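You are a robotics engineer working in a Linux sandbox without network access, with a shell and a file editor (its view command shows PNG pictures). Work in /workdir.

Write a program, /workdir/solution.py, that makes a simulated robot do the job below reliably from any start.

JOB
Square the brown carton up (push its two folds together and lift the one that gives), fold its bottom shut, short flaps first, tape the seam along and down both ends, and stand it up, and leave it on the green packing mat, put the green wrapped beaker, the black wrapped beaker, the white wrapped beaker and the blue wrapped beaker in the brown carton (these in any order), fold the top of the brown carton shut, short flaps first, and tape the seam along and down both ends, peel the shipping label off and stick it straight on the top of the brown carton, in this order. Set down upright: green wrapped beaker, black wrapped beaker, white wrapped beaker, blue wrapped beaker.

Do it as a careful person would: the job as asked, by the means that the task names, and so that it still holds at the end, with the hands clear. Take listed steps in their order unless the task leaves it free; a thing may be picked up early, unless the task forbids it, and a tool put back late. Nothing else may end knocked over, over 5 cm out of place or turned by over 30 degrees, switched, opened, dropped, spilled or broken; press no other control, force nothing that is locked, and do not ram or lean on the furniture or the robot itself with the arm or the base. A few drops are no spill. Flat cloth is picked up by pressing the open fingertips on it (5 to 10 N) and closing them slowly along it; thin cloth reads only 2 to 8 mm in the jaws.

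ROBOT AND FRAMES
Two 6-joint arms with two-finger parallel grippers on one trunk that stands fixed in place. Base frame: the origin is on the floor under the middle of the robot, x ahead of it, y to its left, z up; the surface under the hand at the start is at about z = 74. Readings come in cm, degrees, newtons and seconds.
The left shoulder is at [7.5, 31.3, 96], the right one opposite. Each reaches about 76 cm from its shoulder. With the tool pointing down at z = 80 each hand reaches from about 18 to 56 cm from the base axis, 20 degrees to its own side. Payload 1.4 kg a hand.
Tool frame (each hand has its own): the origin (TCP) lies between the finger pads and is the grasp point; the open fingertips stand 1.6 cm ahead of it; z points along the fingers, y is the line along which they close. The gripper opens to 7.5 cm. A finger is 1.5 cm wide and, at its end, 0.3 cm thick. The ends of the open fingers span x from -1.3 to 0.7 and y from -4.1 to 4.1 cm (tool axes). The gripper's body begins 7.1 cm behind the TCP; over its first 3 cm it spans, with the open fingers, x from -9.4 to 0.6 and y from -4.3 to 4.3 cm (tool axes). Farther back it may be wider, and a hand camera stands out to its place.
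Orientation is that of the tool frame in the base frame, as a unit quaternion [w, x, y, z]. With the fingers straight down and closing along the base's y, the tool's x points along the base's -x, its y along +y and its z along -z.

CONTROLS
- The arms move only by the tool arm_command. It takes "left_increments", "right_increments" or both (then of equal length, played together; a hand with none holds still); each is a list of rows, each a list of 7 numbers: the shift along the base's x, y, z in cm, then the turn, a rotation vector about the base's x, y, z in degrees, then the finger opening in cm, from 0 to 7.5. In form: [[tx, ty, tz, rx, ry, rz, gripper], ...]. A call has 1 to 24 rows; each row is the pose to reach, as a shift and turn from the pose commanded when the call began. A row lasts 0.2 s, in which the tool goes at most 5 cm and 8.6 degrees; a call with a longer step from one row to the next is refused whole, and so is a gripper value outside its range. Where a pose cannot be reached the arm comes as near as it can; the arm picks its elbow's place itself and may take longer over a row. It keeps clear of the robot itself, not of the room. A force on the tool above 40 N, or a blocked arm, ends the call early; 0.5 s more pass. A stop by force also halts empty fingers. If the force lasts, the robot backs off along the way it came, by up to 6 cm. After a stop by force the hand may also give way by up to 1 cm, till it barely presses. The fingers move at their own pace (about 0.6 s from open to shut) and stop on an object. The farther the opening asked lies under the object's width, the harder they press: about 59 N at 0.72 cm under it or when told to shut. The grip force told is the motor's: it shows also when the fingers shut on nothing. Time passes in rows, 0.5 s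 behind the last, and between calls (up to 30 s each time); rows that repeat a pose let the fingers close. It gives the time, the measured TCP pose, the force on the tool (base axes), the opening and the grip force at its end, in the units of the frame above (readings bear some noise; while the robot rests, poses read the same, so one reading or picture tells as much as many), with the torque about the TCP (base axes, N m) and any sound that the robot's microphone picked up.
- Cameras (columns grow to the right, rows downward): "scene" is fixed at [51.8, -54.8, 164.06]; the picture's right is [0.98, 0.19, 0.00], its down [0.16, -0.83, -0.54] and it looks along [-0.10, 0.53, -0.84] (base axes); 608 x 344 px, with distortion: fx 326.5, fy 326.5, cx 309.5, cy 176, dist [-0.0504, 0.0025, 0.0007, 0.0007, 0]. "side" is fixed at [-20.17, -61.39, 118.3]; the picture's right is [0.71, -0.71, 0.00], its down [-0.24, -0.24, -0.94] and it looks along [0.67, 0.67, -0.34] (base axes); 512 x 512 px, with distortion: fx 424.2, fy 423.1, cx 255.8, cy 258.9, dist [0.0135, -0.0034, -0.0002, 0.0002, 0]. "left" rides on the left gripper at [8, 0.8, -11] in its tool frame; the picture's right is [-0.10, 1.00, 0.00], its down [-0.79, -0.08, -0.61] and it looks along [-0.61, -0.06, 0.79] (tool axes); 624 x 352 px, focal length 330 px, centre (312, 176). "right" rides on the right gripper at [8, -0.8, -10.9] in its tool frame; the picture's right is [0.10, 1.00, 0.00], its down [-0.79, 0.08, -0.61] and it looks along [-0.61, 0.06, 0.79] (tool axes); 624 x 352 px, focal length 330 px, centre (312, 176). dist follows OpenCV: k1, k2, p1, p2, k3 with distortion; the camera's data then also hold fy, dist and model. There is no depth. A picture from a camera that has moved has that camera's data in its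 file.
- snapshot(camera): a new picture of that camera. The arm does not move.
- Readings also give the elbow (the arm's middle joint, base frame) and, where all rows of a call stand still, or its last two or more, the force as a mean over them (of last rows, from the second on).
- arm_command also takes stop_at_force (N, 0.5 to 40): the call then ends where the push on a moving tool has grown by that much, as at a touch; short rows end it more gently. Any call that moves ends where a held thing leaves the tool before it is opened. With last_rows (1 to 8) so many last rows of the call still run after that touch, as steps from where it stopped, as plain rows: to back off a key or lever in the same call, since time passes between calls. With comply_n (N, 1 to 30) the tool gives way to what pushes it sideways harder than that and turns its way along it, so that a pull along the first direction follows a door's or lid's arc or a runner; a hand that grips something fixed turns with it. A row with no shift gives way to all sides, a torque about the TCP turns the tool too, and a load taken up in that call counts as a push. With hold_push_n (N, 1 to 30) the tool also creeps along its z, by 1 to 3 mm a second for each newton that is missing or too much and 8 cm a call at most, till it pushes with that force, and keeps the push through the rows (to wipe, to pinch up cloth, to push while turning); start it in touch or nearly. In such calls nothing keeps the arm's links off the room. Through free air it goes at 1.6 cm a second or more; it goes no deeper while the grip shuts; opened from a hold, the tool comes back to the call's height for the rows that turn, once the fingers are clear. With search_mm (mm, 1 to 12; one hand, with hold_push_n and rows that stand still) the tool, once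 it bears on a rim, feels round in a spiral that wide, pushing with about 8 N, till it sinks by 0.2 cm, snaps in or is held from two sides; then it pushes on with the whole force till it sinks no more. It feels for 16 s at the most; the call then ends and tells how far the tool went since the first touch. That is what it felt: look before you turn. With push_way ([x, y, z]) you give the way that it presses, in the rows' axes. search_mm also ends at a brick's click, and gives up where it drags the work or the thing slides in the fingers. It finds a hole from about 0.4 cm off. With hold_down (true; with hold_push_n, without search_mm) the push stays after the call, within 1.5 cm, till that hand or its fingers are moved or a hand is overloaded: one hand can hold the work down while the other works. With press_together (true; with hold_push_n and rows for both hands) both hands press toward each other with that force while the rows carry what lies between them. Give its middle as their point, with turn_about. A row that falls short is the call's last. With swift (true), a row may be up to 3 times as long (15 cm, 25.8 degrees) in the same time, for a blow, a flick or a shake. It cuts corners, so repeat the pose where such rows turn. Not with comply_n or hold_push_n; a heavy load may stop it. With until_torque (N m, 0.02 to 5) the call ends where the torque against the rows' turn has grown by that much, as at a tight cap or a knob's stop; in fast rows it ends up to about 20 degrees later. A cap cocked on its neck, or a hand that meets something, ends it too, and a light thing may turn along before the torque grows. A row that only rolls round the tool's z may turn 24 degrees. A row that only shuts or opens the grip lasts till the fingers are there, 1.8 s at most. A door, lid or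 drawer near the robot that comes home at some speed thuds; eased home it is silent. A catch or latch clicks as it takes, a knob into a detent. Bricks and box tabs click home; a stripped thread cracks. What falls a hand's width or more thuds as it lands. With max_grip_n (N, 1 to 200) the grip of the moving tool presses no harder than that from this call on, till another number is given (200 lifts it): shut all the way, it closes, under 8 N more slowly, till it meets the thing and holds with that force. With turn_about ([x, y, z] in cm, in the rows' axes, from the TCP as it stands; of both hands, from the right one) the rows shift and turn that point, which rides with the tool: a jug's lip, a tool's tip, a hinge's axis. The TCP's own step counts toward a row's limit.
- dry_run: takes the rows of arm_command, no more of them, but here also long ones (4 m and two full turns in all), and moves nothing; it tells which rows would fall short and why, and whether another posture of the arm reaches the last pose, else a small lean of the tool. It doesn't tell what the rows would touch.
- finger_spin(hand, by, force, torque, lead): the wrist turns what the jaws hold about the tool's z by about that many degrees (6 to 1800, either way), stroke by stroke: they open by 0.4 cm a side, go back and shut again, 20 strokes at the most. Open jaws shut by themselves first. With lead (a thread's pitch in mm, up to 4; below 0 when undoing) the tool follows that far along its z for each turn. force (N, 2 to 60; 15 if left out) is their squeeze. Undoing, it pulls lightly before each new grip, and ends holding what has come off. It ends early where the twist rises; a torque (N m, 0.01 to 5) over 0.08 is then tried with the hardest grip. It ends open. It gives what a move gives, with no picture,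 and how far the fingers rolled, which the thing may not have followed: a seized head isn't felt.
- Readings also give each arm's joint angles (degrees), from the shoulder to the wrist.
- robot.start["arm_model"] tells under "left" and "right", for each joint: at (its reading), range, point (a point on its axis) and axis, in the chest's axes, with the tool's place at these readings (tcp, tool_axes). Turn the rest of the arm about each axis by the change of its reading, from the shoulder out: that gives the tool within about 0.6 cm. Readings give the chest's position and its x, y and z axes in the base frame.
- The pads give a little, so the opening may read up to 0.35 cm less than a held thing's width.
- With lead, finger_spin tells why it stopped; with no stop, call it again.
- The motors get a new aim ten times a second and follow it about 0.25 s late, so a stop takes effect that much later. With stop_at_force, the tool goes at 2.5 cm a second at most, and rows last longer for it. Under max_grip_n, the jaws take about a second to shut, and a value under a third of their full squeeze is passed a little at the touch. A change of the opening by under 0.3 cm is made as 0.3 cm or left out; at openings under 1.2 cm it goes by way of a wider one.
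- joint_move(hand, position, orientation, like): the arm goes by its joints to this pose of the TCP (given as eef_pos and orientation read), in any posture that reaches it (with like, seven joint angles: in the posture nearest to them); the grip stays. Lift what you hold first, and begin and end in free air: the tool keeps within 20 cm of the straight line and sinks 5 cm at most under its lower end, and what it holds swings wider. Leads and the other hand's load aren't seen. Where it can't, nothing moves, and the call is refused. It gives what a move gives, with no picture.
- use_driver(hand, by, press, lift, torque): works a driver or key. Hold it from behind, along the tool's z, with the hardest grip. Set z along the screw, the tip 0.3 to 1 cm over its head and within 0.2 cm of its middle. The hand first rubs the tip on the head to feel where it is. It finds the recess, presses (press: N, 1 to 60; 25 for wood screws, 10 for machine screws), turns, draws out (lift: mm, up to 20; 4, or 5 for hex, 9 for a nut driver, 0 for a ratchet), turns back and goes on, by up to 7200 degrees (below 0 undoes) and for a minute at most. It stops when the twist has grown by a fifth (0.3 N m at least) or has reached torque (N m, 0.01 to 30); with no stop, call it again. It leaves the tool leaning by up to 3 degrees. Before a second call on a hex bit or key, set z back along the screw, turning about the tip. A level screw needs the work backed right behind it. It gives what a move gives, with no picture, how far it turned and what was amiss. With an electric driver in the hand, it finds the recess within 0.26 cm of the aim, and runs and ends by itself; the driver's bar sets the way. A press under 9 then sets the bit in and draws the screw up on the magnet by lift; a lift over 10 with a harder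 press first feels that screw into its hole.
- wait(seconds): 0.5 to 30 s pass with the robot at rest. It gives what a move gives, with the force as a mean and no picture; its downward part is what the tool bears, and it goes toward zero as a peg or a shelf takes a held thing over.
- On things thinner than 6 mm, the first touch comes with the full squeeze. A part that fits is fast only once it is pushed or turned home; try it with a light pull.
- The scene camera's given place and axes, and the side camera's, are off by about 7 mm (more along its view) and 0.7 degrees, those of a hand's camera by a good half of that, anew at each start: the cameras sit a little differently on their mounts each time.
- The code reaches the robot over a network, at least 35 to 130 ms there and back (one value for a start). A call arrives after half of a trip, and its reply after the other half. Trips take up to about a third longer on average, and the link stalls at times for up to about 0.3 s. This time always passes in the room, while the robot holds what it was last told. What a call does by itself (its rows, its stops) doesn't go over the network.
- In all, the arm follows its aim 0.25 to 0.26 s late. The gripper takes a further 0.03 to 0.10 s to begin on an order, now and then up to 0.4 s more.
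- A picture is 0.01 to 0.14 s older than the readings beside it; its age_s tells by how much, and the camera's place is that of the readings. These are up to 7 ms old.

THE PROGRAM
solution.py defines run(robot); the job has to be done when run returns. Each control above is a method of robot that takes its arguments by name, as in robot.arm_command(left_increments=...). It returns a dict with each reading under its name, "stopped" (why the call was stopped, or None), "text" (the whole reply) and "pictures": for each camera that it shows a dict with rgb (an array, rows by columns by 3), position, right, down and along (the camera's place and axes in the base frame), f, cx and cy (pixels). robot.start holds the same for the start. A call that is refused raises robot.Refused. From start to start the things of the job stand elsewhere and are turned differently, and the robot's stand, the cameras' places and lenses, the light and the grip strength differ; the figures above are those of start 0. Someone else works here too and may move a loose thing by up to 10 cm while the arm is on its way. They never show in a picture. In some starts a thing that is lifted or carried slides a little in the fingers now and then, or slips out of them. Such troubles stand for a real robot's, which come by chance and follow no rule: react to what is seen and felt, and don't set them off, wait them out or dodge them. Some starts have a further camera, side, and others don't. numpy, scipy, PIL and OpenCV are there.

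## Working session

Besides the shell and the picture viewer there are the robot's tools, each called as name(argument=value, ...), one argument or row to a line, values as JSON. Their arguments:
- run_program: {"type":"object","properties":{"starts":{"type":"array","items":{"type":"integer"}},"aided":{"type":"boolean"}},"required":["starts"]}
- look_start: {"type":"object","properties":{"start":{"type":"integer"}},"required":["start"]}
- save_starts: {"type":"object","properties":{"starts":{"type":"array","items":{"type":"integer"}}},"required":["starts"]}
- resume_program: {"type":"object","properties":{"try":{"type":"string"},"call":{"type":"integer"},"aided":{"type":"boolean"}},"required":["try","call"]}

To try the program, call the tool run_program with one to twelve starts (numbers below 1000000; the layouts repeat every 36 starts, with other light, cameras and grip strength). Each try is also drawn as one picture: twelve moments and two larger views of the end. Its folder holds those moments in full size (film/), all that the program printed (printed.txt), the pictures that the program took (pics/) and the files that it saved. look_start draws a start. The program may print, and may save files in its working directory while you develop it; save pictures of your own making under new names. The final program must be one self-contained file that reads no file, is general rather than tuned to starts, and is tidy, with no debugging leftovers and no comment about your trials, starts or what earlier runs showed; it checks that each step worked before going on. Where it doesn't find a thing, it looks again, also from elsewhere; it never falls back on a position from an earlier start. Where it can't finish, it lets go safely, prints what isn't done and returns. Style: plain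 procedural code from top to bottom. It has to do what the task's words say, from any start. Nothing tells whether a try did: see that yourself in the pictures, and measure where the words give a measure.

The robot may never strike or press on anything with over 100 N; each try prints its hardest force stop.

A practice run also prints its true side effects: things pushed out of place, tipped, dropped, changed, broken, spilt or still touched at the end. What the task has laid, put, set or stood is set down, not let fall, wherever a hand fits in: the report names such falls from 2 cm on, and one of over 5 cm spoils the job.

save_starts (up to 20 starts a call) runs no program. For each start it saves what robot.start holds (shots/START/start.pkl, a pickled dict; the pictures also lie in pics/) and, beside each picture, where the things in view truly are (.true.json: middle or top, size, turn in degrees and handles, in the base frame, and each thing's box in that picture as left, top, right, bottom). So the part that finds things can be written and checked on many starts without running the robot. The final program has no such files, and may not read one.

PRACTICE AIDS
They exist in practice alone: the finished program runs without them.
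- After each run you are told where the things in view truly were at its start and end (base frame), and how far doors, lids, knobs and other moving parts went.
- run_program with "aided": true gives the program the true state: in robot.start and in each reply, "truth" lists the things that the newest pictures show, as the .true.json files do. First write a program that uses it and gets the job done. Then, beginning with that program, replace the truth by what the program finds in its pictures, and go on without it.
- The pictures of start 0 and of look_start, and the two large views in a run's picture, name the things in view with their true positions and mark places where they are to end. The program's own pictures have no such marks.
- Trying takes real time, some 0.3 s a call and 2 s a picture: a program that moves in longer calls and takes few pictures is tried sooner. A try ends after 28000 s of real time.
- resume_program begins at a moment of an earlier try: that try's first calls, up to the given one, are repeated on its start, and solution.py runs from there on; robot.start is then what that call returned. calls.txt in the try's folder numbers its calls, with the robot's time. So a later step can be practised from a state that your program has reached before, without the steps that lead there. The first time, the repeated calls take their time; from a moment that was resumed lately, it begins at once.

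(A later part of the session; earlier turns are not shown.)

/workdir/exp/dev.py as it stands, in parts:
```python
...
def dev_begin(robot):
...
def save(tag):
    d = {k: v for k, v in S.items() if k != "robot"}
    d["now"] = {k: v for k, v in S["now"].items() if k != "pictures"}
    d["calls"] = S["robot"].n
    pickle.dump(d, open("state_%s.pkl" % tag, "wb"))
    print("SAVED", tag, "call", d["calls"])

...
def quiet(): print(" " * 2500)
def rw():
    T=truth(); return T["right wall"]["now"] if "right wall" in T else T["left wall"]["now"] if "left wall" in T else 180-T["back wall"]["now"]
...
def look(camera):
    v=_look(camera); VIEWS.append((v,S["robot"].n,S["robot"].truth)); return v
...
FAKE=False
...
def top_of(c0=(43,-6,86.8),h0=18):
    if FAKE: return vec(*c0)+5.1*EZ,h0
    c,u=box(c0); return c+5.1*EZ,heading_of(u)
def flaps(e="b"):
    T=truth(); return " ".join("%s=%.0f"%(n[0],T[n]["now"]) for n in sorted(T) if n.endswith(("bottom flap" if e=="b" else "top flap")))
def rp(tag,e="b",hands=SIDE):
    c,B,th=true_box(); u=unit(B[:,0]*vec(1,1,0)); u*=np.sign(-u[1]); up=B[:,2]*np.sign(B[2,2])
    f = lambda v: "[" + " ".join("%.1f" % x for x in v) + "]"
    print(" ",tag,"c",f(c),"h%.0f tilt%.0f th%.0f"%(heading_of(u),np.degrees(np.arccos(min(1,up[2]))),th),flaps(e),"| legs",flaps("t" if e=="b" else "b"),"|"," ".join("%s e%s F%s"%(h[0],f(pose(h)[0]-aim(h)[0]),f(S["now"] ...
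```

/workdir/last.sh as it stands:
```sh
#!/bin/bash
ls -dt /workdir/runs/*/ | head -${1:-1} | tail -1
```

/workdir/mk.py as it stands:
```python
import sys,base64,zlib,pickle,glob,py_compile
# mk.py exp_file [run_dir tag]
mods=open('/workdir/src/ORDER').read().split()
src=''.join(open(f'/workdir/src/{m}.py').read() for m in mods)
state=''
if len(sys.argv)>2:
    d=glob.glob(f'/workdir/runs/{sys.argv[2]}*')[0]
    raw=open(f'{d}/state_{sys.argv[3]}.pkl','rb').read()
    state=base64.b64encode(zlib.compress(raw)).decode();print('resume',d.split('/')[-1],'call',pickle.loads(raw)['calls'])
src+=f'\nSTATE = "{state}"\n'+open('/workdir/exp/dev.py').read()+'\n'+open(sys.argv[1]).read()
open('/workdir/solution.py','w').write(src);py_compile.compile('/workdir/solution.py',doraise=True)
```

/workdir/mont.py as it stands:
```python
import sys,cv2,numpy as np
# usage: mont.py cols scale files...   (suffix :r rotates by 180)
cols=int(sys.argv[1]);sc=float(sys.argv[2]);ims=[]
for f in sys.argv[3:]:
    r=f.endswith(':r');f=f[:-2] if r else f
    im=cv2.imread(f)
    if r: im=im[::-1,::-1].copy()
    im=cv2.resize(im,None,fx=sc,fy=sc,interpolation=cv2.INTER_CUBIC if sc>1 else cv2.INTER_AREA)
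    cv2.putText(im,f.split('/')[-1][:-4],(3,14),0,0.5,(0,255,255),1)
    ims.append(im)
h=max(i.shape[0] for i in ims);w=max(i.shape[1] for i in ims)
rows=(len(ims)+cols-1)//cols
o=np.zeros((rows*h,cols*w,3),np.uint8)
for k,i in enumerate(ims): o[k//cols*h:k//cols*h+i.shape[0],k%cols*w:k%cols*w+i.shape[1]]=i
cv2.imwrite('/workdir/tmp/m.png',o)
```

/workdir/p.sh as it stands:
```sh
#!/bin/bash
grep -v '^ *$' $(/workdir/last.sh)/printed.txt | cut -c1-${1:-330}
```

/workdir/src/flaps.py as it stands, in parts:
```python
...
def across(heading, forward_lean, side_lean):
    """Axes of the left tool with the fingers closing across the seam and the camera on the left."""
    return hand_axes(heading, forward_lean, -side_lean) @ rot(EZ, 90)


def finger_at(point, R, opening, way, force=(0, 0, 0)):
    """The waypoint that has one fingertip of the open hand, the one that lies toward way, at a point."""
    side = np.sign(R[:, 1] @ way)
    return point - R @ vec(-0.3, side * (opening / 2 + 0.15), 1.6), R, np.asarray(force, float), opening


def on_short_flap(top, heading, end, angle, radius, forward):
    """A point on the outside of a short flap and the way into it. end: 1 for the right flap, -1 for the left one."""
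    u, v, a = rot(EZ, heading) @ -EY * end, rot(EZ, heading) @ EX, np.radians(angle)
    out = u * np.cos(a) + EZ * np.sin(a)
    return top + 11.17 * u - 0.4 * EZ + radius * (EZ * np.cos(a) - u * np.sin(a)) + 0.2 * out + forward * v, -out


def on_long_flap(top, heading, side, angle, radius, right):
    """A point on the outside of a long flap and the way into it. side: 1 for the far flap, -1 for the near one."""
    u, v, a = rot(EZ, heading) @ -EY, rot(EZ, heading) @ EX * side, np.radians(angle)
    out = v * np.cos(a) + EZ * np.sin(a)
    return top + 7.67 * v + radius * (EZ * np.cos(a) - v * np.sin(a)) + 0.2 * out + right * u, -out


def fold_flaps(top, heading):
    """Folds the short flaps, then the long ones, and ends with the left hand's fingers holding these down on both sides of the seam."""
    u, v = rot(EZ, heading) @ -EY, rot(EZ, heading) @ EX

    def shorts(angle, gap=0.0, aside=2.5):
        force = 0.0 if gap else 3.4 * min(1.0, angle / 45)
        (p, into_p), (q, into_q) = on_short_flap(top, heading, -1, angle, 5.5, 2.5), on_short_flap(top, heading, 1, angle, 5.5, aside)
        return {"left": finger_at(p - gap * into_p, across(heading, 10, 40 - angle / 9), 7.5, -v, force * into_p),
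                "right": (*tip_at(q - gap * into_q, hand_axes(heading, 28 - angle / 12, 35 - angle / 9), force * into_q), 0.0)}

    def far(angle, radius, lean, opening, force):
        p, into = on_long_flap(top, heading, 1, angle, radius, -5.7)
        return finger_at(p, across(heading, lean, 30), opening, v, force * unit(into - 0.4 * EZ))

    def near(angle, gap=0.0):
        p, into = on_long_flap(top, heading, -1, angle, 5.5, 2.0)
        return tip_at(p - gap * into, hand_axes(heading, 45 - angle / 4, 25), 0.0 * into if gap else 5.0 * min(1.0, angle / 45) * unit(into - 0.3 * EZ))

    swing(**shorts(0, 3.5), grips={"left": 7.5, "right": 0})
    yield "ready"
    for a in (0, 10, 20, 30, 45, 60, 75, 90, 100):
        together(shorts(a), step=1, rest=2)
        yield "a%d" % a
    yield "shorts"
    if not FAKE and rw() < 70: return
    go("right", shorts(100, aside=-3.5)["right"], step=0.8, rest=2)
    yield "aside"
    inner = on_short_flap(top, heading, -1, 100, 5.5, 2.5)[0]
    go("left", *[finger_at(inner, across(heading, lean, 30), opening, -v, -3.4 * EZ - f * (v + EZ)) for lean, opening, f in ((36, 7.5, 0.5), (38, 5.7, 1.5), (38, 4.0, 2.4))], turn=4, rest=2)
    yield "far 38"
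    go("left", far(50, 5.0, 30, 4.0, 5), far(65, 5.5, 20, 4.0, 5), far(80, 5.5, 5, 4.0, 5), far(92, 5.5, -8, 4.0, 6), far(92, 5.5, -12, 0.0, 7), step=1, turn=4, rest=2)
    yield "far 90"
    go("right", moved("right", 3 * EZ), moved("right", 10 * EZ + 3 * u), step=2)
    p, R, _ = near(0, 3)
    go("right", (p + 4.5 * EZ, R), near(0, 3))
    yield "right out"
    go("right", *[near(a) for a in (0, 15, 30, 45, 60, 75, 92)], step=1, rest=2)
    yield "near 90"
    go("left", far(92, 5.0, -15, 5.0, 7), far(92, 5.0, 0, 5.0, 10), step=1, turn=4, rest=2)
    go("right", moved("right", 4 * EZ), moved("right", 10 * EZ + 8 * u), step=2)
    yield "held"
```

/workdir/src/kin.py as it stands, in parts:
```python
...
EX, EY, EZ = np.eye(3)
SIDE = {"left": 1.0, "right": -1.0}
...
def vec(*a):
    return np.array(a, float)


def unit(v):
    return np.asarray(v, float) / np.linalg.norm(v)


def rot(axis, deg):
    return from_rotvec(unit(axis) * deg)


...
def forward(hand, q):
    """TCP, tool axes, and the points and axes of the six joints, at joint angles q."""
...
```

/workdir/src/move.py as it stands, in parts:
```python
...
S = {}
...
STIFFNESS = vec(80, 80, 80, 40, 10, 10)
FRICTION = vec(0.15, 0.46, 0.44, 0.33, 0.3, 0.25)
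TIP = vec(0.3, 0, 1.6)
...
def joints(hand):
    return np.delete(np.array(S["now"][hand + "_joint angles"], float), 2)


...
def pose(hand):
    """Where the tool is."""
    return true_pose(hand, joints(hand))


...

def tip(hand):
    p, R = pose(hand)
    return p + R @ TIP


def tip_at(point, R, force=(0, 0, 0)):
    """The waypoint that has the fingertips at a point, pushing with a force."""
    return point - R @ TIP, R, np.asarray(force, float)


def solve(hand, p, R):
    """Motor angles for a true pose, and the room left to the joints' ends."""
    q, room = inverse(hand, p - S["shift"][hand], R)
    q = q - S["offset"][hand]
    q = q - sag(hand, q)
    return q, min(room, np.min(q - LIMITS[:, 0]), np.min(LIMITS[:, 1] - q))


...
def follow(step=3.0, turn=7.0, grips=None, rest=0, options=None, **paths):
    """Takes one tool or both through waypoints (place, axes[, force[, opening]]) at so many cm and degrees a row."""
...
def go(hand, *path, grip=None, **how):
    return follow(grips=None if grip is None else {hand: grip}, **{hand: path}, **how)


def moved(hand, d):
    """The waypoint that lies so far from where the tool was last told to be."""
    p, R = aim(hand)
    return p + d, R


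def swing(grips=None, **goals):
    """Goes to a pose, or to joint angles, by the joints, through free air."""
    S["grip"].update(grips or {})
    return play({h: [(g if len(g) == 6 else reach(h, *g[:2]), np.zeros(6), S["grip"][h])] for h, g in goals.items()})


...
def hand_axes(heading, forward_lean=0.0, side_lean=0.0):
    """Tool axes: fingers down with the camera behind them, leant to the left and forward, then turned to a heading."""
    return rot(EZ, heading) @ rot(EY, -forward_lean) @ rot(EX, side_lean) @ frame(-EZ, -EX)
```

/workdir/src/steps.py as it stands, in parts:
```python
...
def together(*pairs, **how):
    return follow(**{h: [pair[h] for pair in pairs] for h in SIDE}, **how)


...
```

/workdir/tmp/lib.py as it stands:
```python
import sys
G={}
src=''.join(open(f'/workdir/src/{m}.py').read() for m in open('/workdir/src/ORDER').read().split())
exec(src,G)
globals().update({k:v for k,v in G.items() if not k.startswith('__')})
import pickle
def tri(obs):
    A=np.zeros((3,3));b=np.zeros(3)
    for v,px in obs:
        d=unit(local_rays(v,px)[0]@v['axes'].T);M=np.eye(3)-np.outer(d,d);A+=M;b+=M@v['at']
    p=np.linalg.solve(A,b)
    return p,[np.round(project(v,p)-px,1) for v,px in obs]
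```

resume_program(
  try="034_start1",
  call=84,
  aided=true,
)

```text
start 1: the program ran to its end; ended at 198 s after 19 calls; force stops 0; side effects: carton left bottom is still touched; carton right bottom is still touched; picture: runs/037_start1/film.png
truly, at the start (base frame, cm): brown carton middle [45.6, -1.2, 74.4], turned -87.0 degrees; green packing mat top [42.5, -5.0, 74.2], turned -90.0 degrees; green wrapped beaker middle [39.5, 22.9, 77.6], turned 113.0 degrees; brown carton inside top [41.1, -1.4, 82.0], turned -87.0 degrees; black wrapped beaker middle [30.7, 34.4, 77.6], turned -84.0 degrees; white wrapped beaker middle [49.7, 40.9, 77.6], turned -169.0 degrees; blue wrapped beaker middle [38.9, 33.4, 77.6], turned 131.0 degrees; shipping label middle [60.2, 26.6, 81.5], turned -99.0 degrees; brown carton left bottom flap middle [37.0, 2.0, 75.0], turned to 0.0 degrees (shut 90.0, open 0.0); brown carton front bottom flap middle [36.7, -1.6, 74.4], turned to 0.0 degrees (shut 90.0, open 0.0); brown carton left wall middle [45.4, 2.3, 75.0], turned to 2.0 degrees (shut 90.0, open 0.0); brown carton back bottom flap middle [37.4, -16.5, 75.3], turned to 0.0 degrees (shut 90.0, open 0.0); brown carton back wall middle [46.3, -16.1, 75.3], turned to 178.0 degrees (shut 90.0, open 0.0); brown carton left top flap middle [53.9, 2.7, 75.0], turned to 0.0 degrees (shut 90.0, open 0.0); brown carton front top flap middle [54.5, -0.8, 74.4], turned to 0.0 degrees (shut 90.0, open 0.0); brown carton right wall middle [46.5, -19.7, 74.6], turned to 2.0 degrees (shut 90.0, open 0.0)
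truly, at the end (base frame, cm): brown carton middle [33.4, -11.2, 86.8], turned -64.0 degrees; green wrapped beaker middle [39.5, 22.9, 77.6], turned 113.0 degrees; brown carton inside top [40.3, -7.8, 91.3], turned -64.0 degrees; black wrapped beaker middle [30.7, 34.4, 77.6], turned -84.0 degrees; white wrapped beaker middle [49.7, 40.9, 77.6], turned -169.0 degrees; blue wrapped beaker middle [38.9, 33.4, 77.6], turned 131.0 degrees; shipping label middle [60.2, 26.6, 81.5], turned -99.0 degrees; brown carton right bottom flap middle [44.5, -15.9, 94.0], turned to 49.4 degrees (shut 90.0, open 0.0); brown carton left bottom flap middle [36.1, 0.5, 95.2], turned to 16.4 degrees (shut 90.0, open 0.0); brown carton back bottom flap middle [48.1, -5.8, 95.7], turned to -3.6 degrees (shut 90.0, open 0.0); brown carton right wall middle [45.5, -18.6, 86.8], turned to 83.8 degrees (shut 90.0, open 0.0); brown carton left wall middle [35.8, 1.5, 86.8], turned to 83.8 degrees (shut 90.0, open 0.0); brown carton front bottom flap middle [33.4, -11.2, 95.7], turned to 0.1 degrees (shut 90.0, open 0.0); brown carton back wall middle [47.9, -5.9, 86.8], turned to 96.2 degrees (shut 90.0, open 0.0); brown carton left top flap middle [35.8, 1.5, 78.4], turned to -0.0 degrees (shut 90.0, open 0.0); brown carton right top flap middle [45.5, -18.6, 78.4], turned to -0.0 degrees (shut 90.0, open 0.0)
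truly, parts that move: brown carton left bottom flap turns from 90 (shut) to 0 (open) degrees: 0 at the start, 0 to 16.4 on the way, 16.4 at the end; brown carton front bottom flap turns from 90 (shut) to 0 (open) degrees: 0 at the start, 0 to 0.1 on the way, 0.1 at the end; brown carton left wall turns from 90 (shut) to 0 (open) degrees: 2 at the start, 2 to 85.7 on the way, 83.8 at the end; brown carton back bottom flap turns from 90 (shut) to 0 (open) degrees: 0 at the start, -3.6 to 0 on the way, -3.6 at the end; brown carton back wall turns from 90 (shut) to 0 (open) degrees: 178 at the start, 94.3 to 178 on the way, 96.2 at the end; brown carton left top flap turns from 90 (shut) to 0 (open) degrees: 0 at the start, 0 to 0 on the way, -0 at the end; brown carton front top flap turns from 90 (shut) to 0 (open) degrees: 0 at the start, 0 to 1.5 on the way, 1.5 at the end; brown carton right wall turns from 90 (shut) to 0 (open) degrees: 2 at the start, 2 to 85.7 on the way, 83.8 at the end
```

```bash
cd /workdir && ./p.sh; python3 mont.py 2 1 $(./last.sh)/pics/*left.png
```

```text
  ready c [41.3 -7.6 86.8] h19 tilt0 th86 b=-0 f=0 l=-0 r=-0 | legs b=0 l=-0 r=-0 | l e[-0.0 0.0 -0.0] F[-2.5 0.8 -1.9] r e[-0.2 0.1 0.2] F[-0.1 -0.3 -0.1]
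  a0 c [41.3 -7.5 86.9] h19 tilt0 th86 b=-0 f=0 l=-0 r=2 | legs b=0 l=-0 r=-0 | l e[0.0 0.3 -0.2] F[-1.1 0.9 -0.3] r e[0.1 -0.2 -0.3] F[1.3 -0.5 0.3]
  a10 c [41.3 -7.5 86.8] h19 tilt0 th86 b=-0 f=0 l=4 r=6 | legs b=0 l=-0 r=-0 | l e[-0.2 0.5 -0.4] F[-1.8 3.2 -0.9] r e[0.3 -0.5 -0.3] F[2.7 -1.8 0.9]
  a20 c [41.3 -7.5 86.8] h19 tilt0 th86 b=-0 f=0 l=9 r=12 | legs b=0 l=-0 r=-0 | l e[-0.4 1.0 -0.7] F[-1.8 4.5 -0.2] r e[0.4 -0.9 -0.2] F[2.1 -3.5 0.1]
  a30 c [41.3 -7.5 86.8] h19 tilt0 th86 b=-0 f=0 l=12 r=19 | legs b=0 l=-0 r=-0 | l e[-0.7 1.7 -1.1] F[-2.2 4.8 -0.1] r e[0.5 -1.0 0.0] F[1.6 -4.6 2.3]
  a45 c [40.6 -8.0 86.8] h24 tilt0 th82 b=-2 f=0 l=14 r=35 | legs l=-0 r=-0 | l e[-1.5 2.5 -1.7] F[-3.3 8.0 1.6] r e[0.6 -0.9 0.0] F[2.3 -4.6 4.0]
  a60 c [40.7 -8.6 86.8] h26 tilt0 th84 b=-4 f=0 l=16 r=49 | legs l=-0 r=-0 | l e[-1.9 3.1 -1.7] F[-3.9 8.8 3.1] r e[0.7 -1.2 0.3] F[1.4 -4.8 3.1]
```

View /workdir/tmp/m.png

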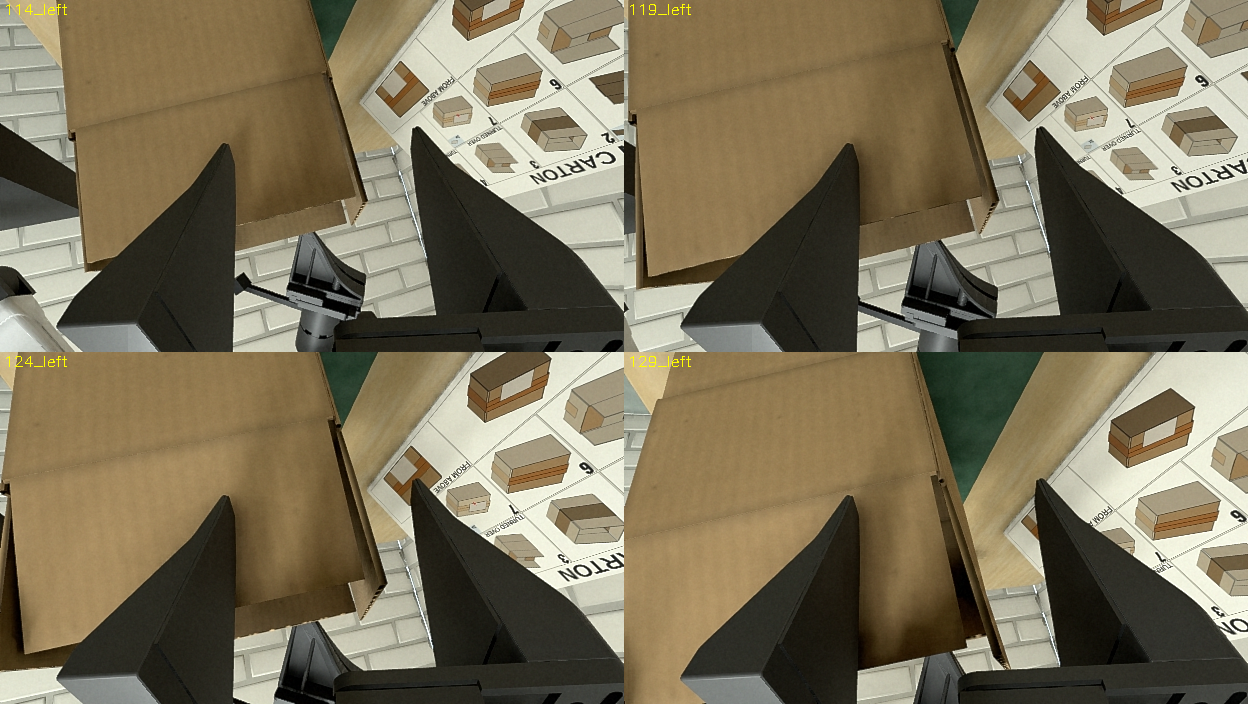

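```bash
cd /workdir
python3 - <<'E'
s=open('src/flaps.py').read()
i=s.index('def fold_flaps')
s=s[:i]+'''def fold_flaps(top, heading):
    """Folds the short flaps, then the long ones, and ends with the left hand's fingers holding these down on both sides of the seam."""
    u, v = rot(EZ, heading) @ -EY, rot(EZ, heading) @ EX

    def shorts(angle, gap=0.0):
        force = 0.0 if gap else np.interp(angle, (0, 20, 50, 95), (1, 5, 5, 4))
        (p, into_p), (q, into_q) = on_short_flap(top, heading, -1, angle, 6.0, 1.2), on_short_flap(top, heading, 1, angle, 6.0, 0.8)
        return {"left": finger_at(p - gap * into_p, across(heading, np.interp(angle, (45, 95), (2, 12)), 40 - angle / 4.5), 7.5, -v, force * into_p),
                "right": (*tip_at(q - gap * into_q, hand_axes(heading, 28, 30), force * into_q), 0.0)}

    def far(angle, radius, lean, opening, force, pull=0.0):
        p, into = on_long_flap(top, heading, 1, angle, radius, -5.2)
        return finger_at(p, across(heading, lean, 22), opening, v, force * unit(into - 0.6 * EZ) - pull * v)

    def near(angle, gap=0.0):
        p, into = on_long_flap(top, heading, -1, angle, 6.0, 1.0)
        force = 0.0 if gap else np.interp(angle, (0, 20, 50, 92), (1, 7.5, 7.5, 7))
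        return tip_at(p - gap * into, hand_axes(heading, 45 - angle / 4, 28), force * unit(into - 0.3 * EZ))

    swing(**shorts(0, 3.5), grips={"left": 7.5, "right": 0})
    together(*[shorts(a) for a in (0, 10, 20, 30, 45)], step=0.6, rest=1)
    yield "a45"
    together(*[shorts(a) for a in (60, 75, 88, 97)], step=0.8, rest=2)
    yield "shorts"
    if not FAKE and rw() < 70: return
    inner = on_short_flap(top, heading, -1, 97, 6.0, 1.2)[0]
    go("left", *[finger_at(inner, across(heading, lean, 20), opening, -v, -4 * EZ - f * (v * np.cos(np.radians(lean)) + EZ * np.sin(np.radians(lean))))
                 for lean, opening, f in ((25, 7.5, 4), (38, 7.5, 5.5), (39, 6.2, 6), (40, 5.0, 6))], turn=4, rest=2)
    yield "far 38"
    go("right", moved("right", 2 * EZ), moved("right", 9 * EZ + 5 * u - 3 * v), step=1.5)
    yield "right off"
    go("left", far(50, 4.8, 32, 5.0, 8), far(65, 5.3, 20, 5.0, 8), far(80, 5.3, 5, 5.0, 8), far(90, 5.3, -8, 5.0, 9), far(90, 5.3, -14, 0.0, 11), step=1, turn=4, rest=2)
    yield "far 90"
    p, R, _ = near(0, 3)
    go("right", (p + 4.5 * EZ, R), near(0, 3))
    yield "right out"
    arc = (0, 10, 20, 30, 45, 60, 75, 90)
    follow(right=[near(a) for a in arc], left=[far(90, 5.3, -14, 0.0, 11, 0.6 * near(a)[2] @ v) for a in arc], step=0.7, rest=2)
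    yield "near 90"
    go("left", far(90, 5.3, -14, 5.0, 9), far(90, 5.3, 0, 5.0, 13), step=1, turn=4, rest=2)
    go("right", moved("right", 4 * EZ), moved("right", 10 * EZ + 8 * u), step=2)
    yield "held"
'''
open('src/flaps.py','w').write(s)
E
cat > exp/e13.py <<'E'
def run(robot):
    dev_begin(robot)
    look("scene")
    top,h=top_of((41,-8,86.8))
    for tag in fold_flaps(top,h):
        if tag in("shorts","far 38","far 90","near 90","held"): look("left")
        look("scene"); rp(tag)
    save("held")
    quiet()
E
python3 mk.py exp/e13.py 034 yawed && python3 fake.py
```

```text
resume 034_start1 call 84
fake ok
```

resume_program(
  try="034_start1",
  call=84,
  aided=true,
)

```text
start 1: the program ran to its end; ended at 219 s after 25 calls; force stops 0; side effects: carton back is still touched; carton back bottom is still touched; carton left bottom is still touched; picture: runs/038_start1/film.png
truly, at the start (base frame, cm): brown carton middle [45.6, -1.2, 74.4], turned -87.0 degrees; green packing mat top [42.5, -5.0, 74.2], turned -90.0 degrees; green wrapped beaker middle [39.5, 22.9, 77.6], turned 113.0 degrees; brown carton inside top [41.1, -1.4, 82.0], turned -87.0 degrees; black wrapped beaker middle [30.7, 34.4, 77.6], turned -84.0 degrees; white wrapped beaker middle [49.7, 40.9, 77.6], turned -169.0 degrees; blue wrapped beaker middle [38.9, 33.4, 77.6], turned 131.0 degrees; shipping label middle [60.2, 26.6, 81.5], turned -99.0 degrees; brown carton left bottom flap middle [37.0, 2.0, 75.0], turned to 0.0 degrees (shut 90.0, open 0.0); brown carton front bottom flap middle [36.7, -1.6, 74.4], turned to 0.0 degrees (shut 90.0, open 0.0); brown carton left wall middle [45.4, 2.3, 75.0], turned to 2.0 degrees (shut 90.0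, open 0.0); brown carton back bottom flap middle [37.4, -16.5, 75.3], turned to 0.0 degrees (shut 90.0, open 0.0); brown carton back wall middle [46.3, -16.1, 75.3], turned to 178.0 degrees (shut 90.0, open 0.0); brown carton left top flap middle [53.9, 2.7, 75.0], turned to 0.0 degrees (shut 90.0, open 0.0); brown carton front top flap middle [54.5, -0.8, 74.4], turned to 0.0 degrees (shut 90.0, open 0.0); brown carton right wall middle [46.5, -19.7, 74.6], turned to 2.0 degrees (shut 90.0, open 0.0)
truly, at the end (base frame, cm): brown carton middle [28.5, -15.8, 86.6], turned -59.0 degrees; green wrapped beaker middle [39.5, 22.9, 77.6], turned 113.0 degrees; brown carton inside top [35.0, -11.9, 91.2], turned -59.0 degrees; black wrapped beaker middle [30.7, 34.4, 77.6], turned -84.0 degrees; white wrapped beaker middle [49.7, 40.9, 77.6], turned -169.0 degrees; blue wrapped beaker middle [38.9, 33.4, 77.6], turned 131.0 degrees; shipping label middle [60.2, 26.6, 81.5], turned -99.0 degrees; brown carton back bottom flap middle [42.8, -10.0, 95.8], turned to -3.3 degrees (shut 90.0, open 0.0); brown carton right bottom flap middle [40.4, -20.6, 94.7], turned to 33.4 degrees (shut 90.0, open 0.0); brown carton back wall middle [42.8, -10.1, 86.9], turned to 99.3 degrees (shut 90.0, open 0.0); brown carton left bottom flap middle [31.0, -6.3, 93.4], turned to 57.0 degrees (shut 90.0, open 0.0); brown carton left wall middle [30.0, -3.3, 86.7], turned to 80.7 degrees (shut 90.0, open 0.0); brown carton front bottom flap middle [27.7, -16.2, 95.4], turned to -10.7 degrees (shut 90.0, open 0.0); brown carton back top flap middle [43.2, -9.9, 78.1], turned to -4.4 degrees (shut 90.0, open 0.0); brown carton right wall middle [41.3, -22.6, 86.9], turned to 80.7 degrees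 (shut 90.0, open 0.0); brown carton left top flap middle [30.2, -3.3, 78.2], turned to -0.0 degrees (shut 90.0, open 0.0)
truly, parts that move: brown carton left bottom flap turns from 90 (shut) to 0 (open) degrees: 0 at the start, 0 to 100.5 on the way, 57 at the end; brown carton front bottom flap turns from 90 (shut) to 0 (open) degrees: 0 at the start, -12.9 to 0.6 on the way, -10.7 at the end; brown carton left wall turns from 90 (shut) to 0 (open) degrees: 2 at the start, 2 to 88 on the way, 80.7 at the end; brown carton back bottom flap turns from 90 (shut) to 0 (open) degrees: 0 at the start, -8.1 to 0.8 on the way, -3.3 at the end; brown carton back wall turns from 90 (shut) to 0 (open) degrees: 178 at the start, 92 to 178 on the way, 99.3 at the end; brown carton left top flap turns from 90 (shut) to 0 (open) degrees: 0 at the start, 0 to 0 on the way, -0 at the end; brown carton front top flap turns from 90 (shut) to 0 (open) degrees: 0 at the start, 0 to 15.8 on the way, 15.8 at the end; brown carton right wall turns from 90 (shut) to 0 (open) degrees: 2 at the start, 2 to 88 on the way, 80.7 at the end
```

```bash
cd /workdir && ./p.sh; python3 mont.py 3 0.7 $(./last.sh)/pics/*left.png
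```

```text
  a45 c [41.3 -7.6 86.8] h19 tilt0 th85 b=-1 f=0 l=25 r=41 | legs b=1 l=-0 r=-0 | l e[-1.4 2.0 -0.7] F[-3.1 6.5 1.9] r e[0.5 -0.2 0.1] F[1.3 -4.0 2.9]
  shorts c [42.5 -7.2 86.8] h19 tilt0 th85 b=-3 f=-4 l=60 r=55 | legs b=10 l=-0 r=-0 | l e[0.5 3.7 2.0] F[0.4 8.6 12.2] r e[1.8 -0.7 3.6] F[-3.0 -6.0 15.7]
  far 38 c [40.3 -7.9 86.8] h19 tilt0 th87 b=1 f=-2 l=100 r=60 | legs b=-7 l=-0 r=-0 | l e[3.2 3.2 1.9] F[10.9 10.2 11.0] r e[-0.3 -1.2 3.3] F[-6.7 -8.3 19.1]
  right off c [38.5 -9.5 86.6] h20 tilt1 th87 b=0 f=-1 l=70 r=60 | legs b=-7 l=-0 | l e[1.4 1.7 1.9] F[2.1 5.7 13.0] r e[0.1 0.1 -0.1] F[-1.3 1.0 -0.7]
  far 90 c [36.9 -11.1 87.6] h19 tilt5 th88 b=-5 f=-1 l=60 r=33 | legs b=-1 l=-0 | l e[0.8 0.5 -0.3] F[0.1 1.5 9.6] r e[0.1 0.0 -0.1] F[0.2 0.6 0.1]
  right out c [37.1 -11.0 87.1] h19 tilt2 th87 b=-8 f=0 l=55 r=33 | legs b=7 l=-0 | l e[0.8 0.5 -0.3] F[-1.1 -0.4 9.1] r e[0.9 0.1 1.2] F[-0.9 0.2 4.3]
  near 90 c [37.4 -10.9 87.2] h19 tilt4 th87 b=-6 f=1 l=55 r=45 | legs b=6 f=7 l=-0 | l e[1.1 0.4 -0.3] F[0.8 1.1 11.0] r e[-0.3 -1.0 -1.5] F[-1.9 -0.7 2.9]
  held c [35.7 -12.9 86.8] h31 tilt1 th81 b=-3 f=-11 l=57 r=33 | legs b=-4 l=-0 | l e[1.5 -0.1 -0.7] F[3.4 0.5 11.6] r e[-0.1 0.0 0.2] F[-2.1 -0.1 -0.8]
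SAVED held call 109
```

View /workdir/tmp/m.png

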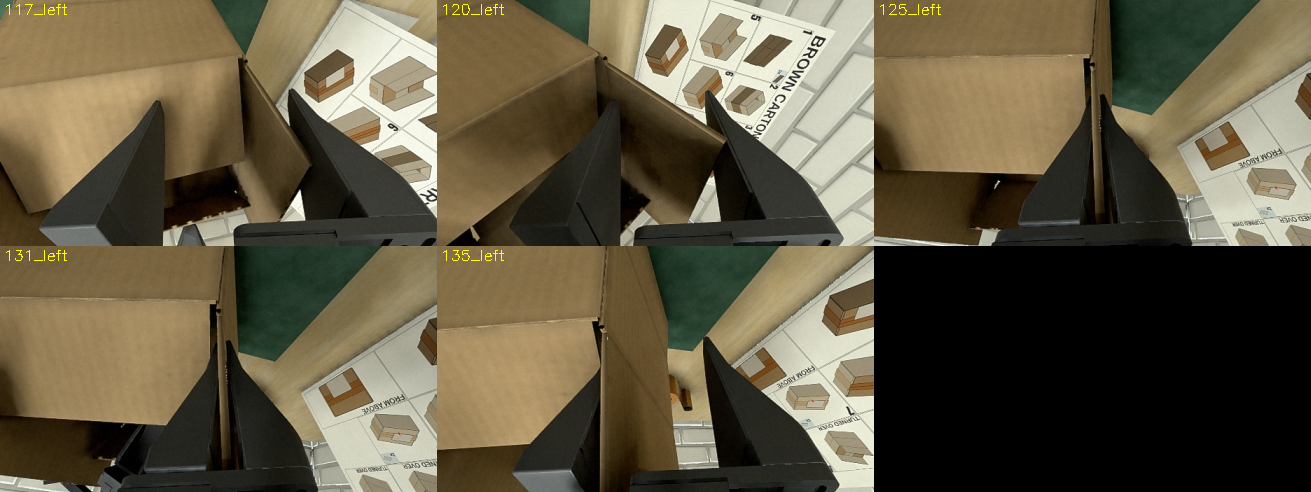

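```bash
cd /workdir
python3 - <<'E'
s=open('src/move.py').read()
old=s[s.index('def tip(hand)'):s.index('def solve(')]
new='''def tip(hand, spot=TIP):
    p, R = pose(hand)
    return p + R @ spot


def tip_at(point, R, force=(0, 0, 0), spot=TIP, opening=None):
    """The waypoint that has a spot of the hand, the shut fingertips unless told otherwise, at a point, pushing with a force."""
    return point - R @ spot, R, np.append(force, np.cross(R @ spot, force) / 100), opening


def bearing(hand, spot=TIP):
    """The force with which a spot of the hand pushes, from how far the joints' springs are wound up."""
    p, R, P, A = forward(hand, joints(hand))
    wound = np.radians(S["sent"][hand] - FRICTION * S["drag"][hand] - joints(hand)) * STIFFNESS
    weight = 1 / (FRICTION * STIFFNESS)
    return np.linalg.lstsq(np.cross(A, p + R @ spot - P) / 100 * weight[:, None], wound * weight, rcond=None)[0]


'''
s=s.replace(old,new)
open('src/move.py','w').write(s)
s=open('src/flaps.py').read()
i=s.index('def finger_at');j=s.index('def on_short_flap')
s=s[:i]+'''def finger(opening, side):
    """The spot of one fingertip of the left hand that is held across the seam. side: 1 for the far one, -1 for the near one."""
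    return vec(-0.3, side * (opening / 2 + 0.15), 1.6)


'''+s[j:]
i=s.index('def fold_flaps')
s=s[:i]+'''def fold_short_flaps(top, heading):
    """Folds both short flaps at once, pushing along one line, and keeps them down. Returns whether they went down."""
    u, v = rot(EZ, heading) @ -EY, rot(EZ, heading) @ EX
    spots = {"left": finger(7.5, -1) - 0.6 * EX, "right": TIP}

    def pushing(angle, force, gap=0.0, aside=0.0):
        axes = {"left": across(heading, np.interp(angle, (60, 95), (0, 10)), 40 - angle / 4.5), "right": hand_axes(heading, 30 - angle / 8, 33 - angle / 12)}
        pair = {}
        for h, s in SIDE.items():
            p, into = on_short_flap(top, heading, -s, angle, 6.0, 1.3)
            pair[h] = tip_at(p - gap * into, axes[h], force * into + s * aside * v, spots[h], 7.5 if h == "left" else 0.0)
        return pair

    def angle_now():
        arms = [tip(h, spots[h]) - top + 0.4 * EZ + s * 11.37 * u for h, s in SIDE.items()]
        return float(np.degrees(np.arctan2((arms[0] - arms[1]) @ u, arms[0][2] + arms[1][2] - 0.4)))

    swing(**pushing(0, 0, 3.5), grips={"left": 7.5, "right": 0})
    together(pushing(0, 0), pushing(12, 3.5), step=0.7, rest=2)
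    for k in range(16):
        angle = angle_now()
        force = np.mean([bearing(h, spots[h]) @ on_short_flap(top, heading, -s, angle, 6.0, 0)[1] for h, s in SIDE.items()])
        yield "a%.0f f%.1f" % (angle, force)
        if angle > 92 or FAKE and k > 0:
            break
        rock = (-1) ** k * 1.5 if force > 6.5 else 0.0
        together(pushing(min(angle + 14, 98), np.clip(force, 3, 8), aside=rock), step=0.6, rest=2)


def fold_flaps(top, heading):
    """Folds the short flaps, then the long ones, and ends with the left hand's fingers holding these down on both sides of the seam."""
    u, v = rot(EZ, heading) @ -EY, rot(EZ, heading) @ EX

    def far(angle, radius, lean, opening, force, pull=0.0):
        p, into = on_long_flap(top, heading, 1, angle, radius, -5.2)
        return tip_at(p, across(heading, lean, 22), force * unit(into - 0.6 * EZ) - pull * v, finger(opening, 1), opening)

    def near(angle, gap=0.0):
        p, into = on_long_flap(top, heading, -1, angle, 6.0, 1.0)
        force = 0.0 if gap else np.interp(angle, (0, 20, 50, 92), (1, 7.5, 7.5, 7))
        return tip_at(p - gap * into, hand_axes(heading, 45 - angle / 4, 28), force * unit(into - 0.3 * EZ))

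    yield from fold_short_flaps(top, heading)
    yield "shorts"
    if not FAKE and rw() < 70: return
    inner = on_short_flap(top, heading, -1, 97, 5.5, 1.3)[0]
    go("left", *[tip_at(inner, across(heading, lean, 20), -4 * EZ - f * (v * np.cos(np.radians(lean)) + EZ * np.sin(np.radians(lean))), finger(opening, -1), opening)
                 for lean, opening, f in ((25, 7.5, 4), (38, 7.5, 5.5), (39, 6.2, 6), (40, 5.0, 6))], turn=4, rest=2)
    yield "far 38"
    go("right", moved("right", 2 * EZ), moved("right", 9 * EZ + 5 * u - 3 * v), step=1.5)
    yield "right off"
    go("left", far(50, 4.8, 32, 5.0, 8), far(65, 5.3, 20, 5.0, 8), far(80, 5.3, 5, 5.0, 8), far(90, 5.3, -8, 5.0, 9), far(90, 5.3, -14, 0.0, 11), step=1, turn=4, rest=2)
    yield "far 90"
    p, R = near(0, 3)[:2]
    go("right", (p + 4.5 * EZ, R), near(0, 3))
    yield "right out"
    arc = (0, 10, 20, 30, 45, 60, 75, 90)
    follow(right=[near(a) for a in arc], left=[far(90, 5.3, -14, 0.0, 11, 0.6 * near(a)[2][:3] @ v) for a in arc], step=0.7, rest=2)
    yield "near 90"
    go("left", far(90, 5.3, -14, 5.0, 9), far(90, 5.3, 0, 5.0, 13), step=1, turn=4, rest=2)
    go("right", moved("right", 4 * EZ), moved("right", 10 * EZ + 8 * u), step=2)
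    yield "held"
'''
open('src/flaps.py','w').write(s)
s=open('exp/e13.py').read()
s=s.replace('''        look("scene"); rp(tag)''','''        rp(tag)
        if tag=="shorts": save("shorts")
        if tag=="far 38": break''')
open('exp/e13.py','w').write(s)
E
python3 -c "
exec(open('/workdir/tmp/lib.py').read())
print(across(0,0,0))"; python3 mk.py exp/e13.py 034 yawed && python3 fake.py
```

```text
[[-0.  1.  0.]
 [ 1.  0.  0.]
 [ 0.  0. -1.]]
resume 034_start1 call 84
fake ok
```

resume_program(
  try="034_start1",
  call=84,
  aided=true,
)

```text
start 1: the program ran to its end; ended at 205 s after 13 calls; force stops 0; side effects: carton left bottom is still touched; carton back bottom is still touched; carton right bottom is still touched; picture: runs/039_start1/film.png
truly, at the start (base frame, cm): brown carton middle [45.6, -1.2, 74.4], turned -87.0 degrees; green packing mat top [42.5, -5.0, 74.2], turned -90.0 degrees; green wrapped beaker middle [39.5, 22.9, 77.6], turned 113.0 degrees; brown carton inside top [41.1, -1.4, 82.0], turned -87.0 degrees; black wrapped beaker middle [30.7, 34.4, 77.6], turned -84.0 degrees; white wrapped beaker middle [49.7, 40.9, 77.6], turned -169.0 degrees; blue wrapped beaker middle [38.9, 33.4, 77.6], turned 131.0 degrees; shipping label middle [60.2, 26.6, 81.5], turned -99.0 degrees; brown carton left bottom flap middle [37.0, 2.0, 75.0], turned to 0.0 degrees (shut 90.0, open 0.0); brown carton front bottom flap middle [36.7, -1.6, 74.4], turned to 0.0 degrees (shut 90.0, open 0.0); brown carton left wall middle [45.4, 2.3, 75.0], turned to 2.0 degrees (shut 90.0, open 0.0); brown carton back bottom flap middle [37.4, -16.5, 75.3], turned to 0.0 degrees (shut 90.0, open 0.0); brown carton back wall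 middle [46.3, -16.1, 75.3], turned to 178.0 degrees (shut 90.0, open 0.0); brown carton left top flap middle [53.9, 2.7, 75.0], turned to 0.0 degrees (shut 90.0, open 0.0); brown carton front top flap middle [54.5, -0.8, 74.4], turned to 0.0 degrees (shut 90.0, open 0.0); brown carton right wall middle [46.5, -19.7, 74.6], turned to 2.0 degrees (shut 90.0, open 0.0)
truly, at the end (base frame, cm): brown carton middle [33.9, -12.5, 86.8], turned -63.0 degrees; green wrapped beaker middle [39.5, 22.9, 77.6], turned 113.0 degrees; brown carton inside top [40.8, -9.0, 91.3], turned -63.0 degrees; black wrapped beaker middle [30.7, 34.4, 77.6], turned -84.0 degrees; white wrapped beaker middle [49.7, 40.9, 77.6], turned -169.0 degrees; blue wrapped beaker middle [38.9, 33.4, 77.6], turned 131.0 degrees; shipping label middle [60.2, 26.6, 81.5], turned -99.0 degrees; brown carton right bottom flap middle [44.4, -15.9, 91.3], turned to 93.0 degrees (shut 90.0, open 0.0); brown carton left bottom flap middle [37.1, -1.9, 94.1], turned to 48.0 degrees (shut 90.0, open 0.0); brown carton right wall middle [45.9, -19.3, 86.8], turned to 87.4 degrees (shut 90.0, open 0.0); brown carton back bottom flap middle [47.5, -6.4, 95.7], turned to 6.6 degrees (shut 90.0, open 0.0); brown carton front bottom flap middle [33.8, -12.5, 95.7], turned to -1.1 degrees (shut 90.0, open 0.0); brown carton back wall middle [47.9, -6.2, 86.8], turned to 92.6 degrees (shut 90.0, open 0.0); brown carton left wall middle [35.9, 0.7, 86.8], turned to 87.4 degrees (shut 90.0, open 0.0); brown carton right top flap middle [45.9, -19.3, 78.3], turned to -0.0 degrees (shut 90.0, open 0.0); brown carton front top flap middle [34.0, -12.4, 78.0], turned to 2.2 degrees (shut 90.0, open 0.0)
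truly, parts that move: brown carton left bottom flap turns from 90 (shut) to 0 (open) degrees: 0 at the start, 0 to 48 on the way, 48 at the end; brown carton front bottom flap turns from 90 (shut) to 0 (open) degrees: 0 at the start, -1.1 to 0.1 on the way, -1.1 at the end; brown carton left wall turns from 90 (shut) to 0 (open) degrees: 2 at the start, 2 to 87.6 on the way, 87.4 at the end; brown carton back bottom flap turns from 90 (shut) to 0 (open) degrees: 0 at the start, -8.3 to 6.6 on the way, 6.6 at the end; brown carton back wall turns from 90 (shut) to 0 (open) degrees: 178 at the start, 92.4 to 178 on the way, 92.6 at the end; brown carton left top flap turns from 90 (shut) to 0 (open) degrees: 0 at the start, 0 to 0 on the way, -0 at the end; brown carton front top flap turns from 90 (shut) to 0 (open) degrees: 0 at the start, 0 to 2.2 on the way, 2.2 at the end; brown carton right wall turns from 90 (shut) to 0 (open) degrees: 2 at the start, 2 to 87.6 on the way, 87.4 at the end
```

```bash
cd /workdir && ./p.sh; python3 mont.py 2 0.8 $(./last.sh)/pics/*left.png
```

```text
  a12 f5.2 c [41.2 -7.3 87.0] h19 tilt1 th86 b=-0 f=0 l=8 r=12 | legs b=0 l=-0 r=-0 | l e[-0.4 0.3 -0.2] F[-2.1 2.7 -0.9] r e[0.0 0.3 -0.1] F[1.8 -3.1 0.7]
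  a23 f7.8 c [41.3 -7.4 86.8] h20 tilt0 th86 b=-0 f=0 l=13 r=26 | legs b=0 l=-0 r=-0 | l e[-0.8 1.0 -0.9] F[-0.7 4.9 0.4] r e[0.3 0.1 -0.3] F[2.6 -3.3 2.6]
  a36 f12.3 c [41.1 -7.6 86.8] h21 tilt0 th84 b=-2 f=0 l=15 r=40 | legs b=0 l=-0 r=-0 | l e[-2.1 1.6 -1.7] F[-2.4 7.6 0.7] r e[0.2 0.3 -0.6] F[1.6 -4.1 2.9]
  a49 f11.4 c [41.0 -7.6 86.8] h22 tilt0 th84 b=-4 f=0 l=21 r=52 | legs b=0 l=-0 r=-0 | l e[-1.4 2.9 -1.7] F[-4.1 7.6 1.6] r e[0.3 0.1 -0.6] F[1.5 -4.0 4.1]
  a60 f14.7 c [41.0 -7.7 86.8] h22 tilt0 th84 b=-6 f=-0 l=26 r=59 | legs b=0 l=-0 r=-0 | l e[-2.1 3.6 -1.5] F[-2.4 11.2 5.0] r e[0.5 -0.2 -0.1] F[1.0 -4.1 7.9]
  a68 f15.4 c [41.0 -7.7 86.8] h22 tilt0 th84 b=-8 f=-1 l=31 r=65 | legs b=0 l=-0 r=-0 | l e[-1.7 4.3 -1.0] F[-3.4 8.5 7.0] r e[0.5 -0.4 0.5] F[0.5 -3.2 8.9]
  a72 f17.9 c [41.1 -7.6 86.8] h22 tilt0 th84 b=-8 f=-1 l=34 r=65 | legs b=1 l=-0 r=-0 | l e[-1.8 4.6 -0.7] F[0.2 9.1 12.6] r e[0.7 -0.6 1.1] F[-2.3 -5.0 11.1]
  a99 f9.0 c [41.3 -8.1 86.8] h22 tilt0 th88 b=-2 f=-1 l=34 r=95 | legs b=1 l=-0 r=-0 | l e[-1.4 4.6 -0.5] F[-3.3 7.4 10.9] r e[0.4 -0.6 -1.2] F[0.9 -1.4 6.5]
  shorts c [41.3 -8.1 86.8] h22 tilt0 th88 b=-2 f=-1 l=34 r=95 | legs b=1 l=-0 r=-0 | l e[-1.4 4.6 -0.5] F[-3.3 7.4 10.9] r e[0.4 -0.6 -1.2] F[0.9 -1.4 6.5]
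SAVED shorts call 95
  far 38 c [40.9 -9.3 86.8] h27 tilt0 th87 b=7 f=-1 l=48 r=93 | legs b=-2 f=2 r=-0 | l e[1.1 3.6 1.7] F[3.5 10.5 14.1] r e[-0.7 -1.2 -1.1] F[-3.0 -3.4 7.9]
SAVED held call 97
```

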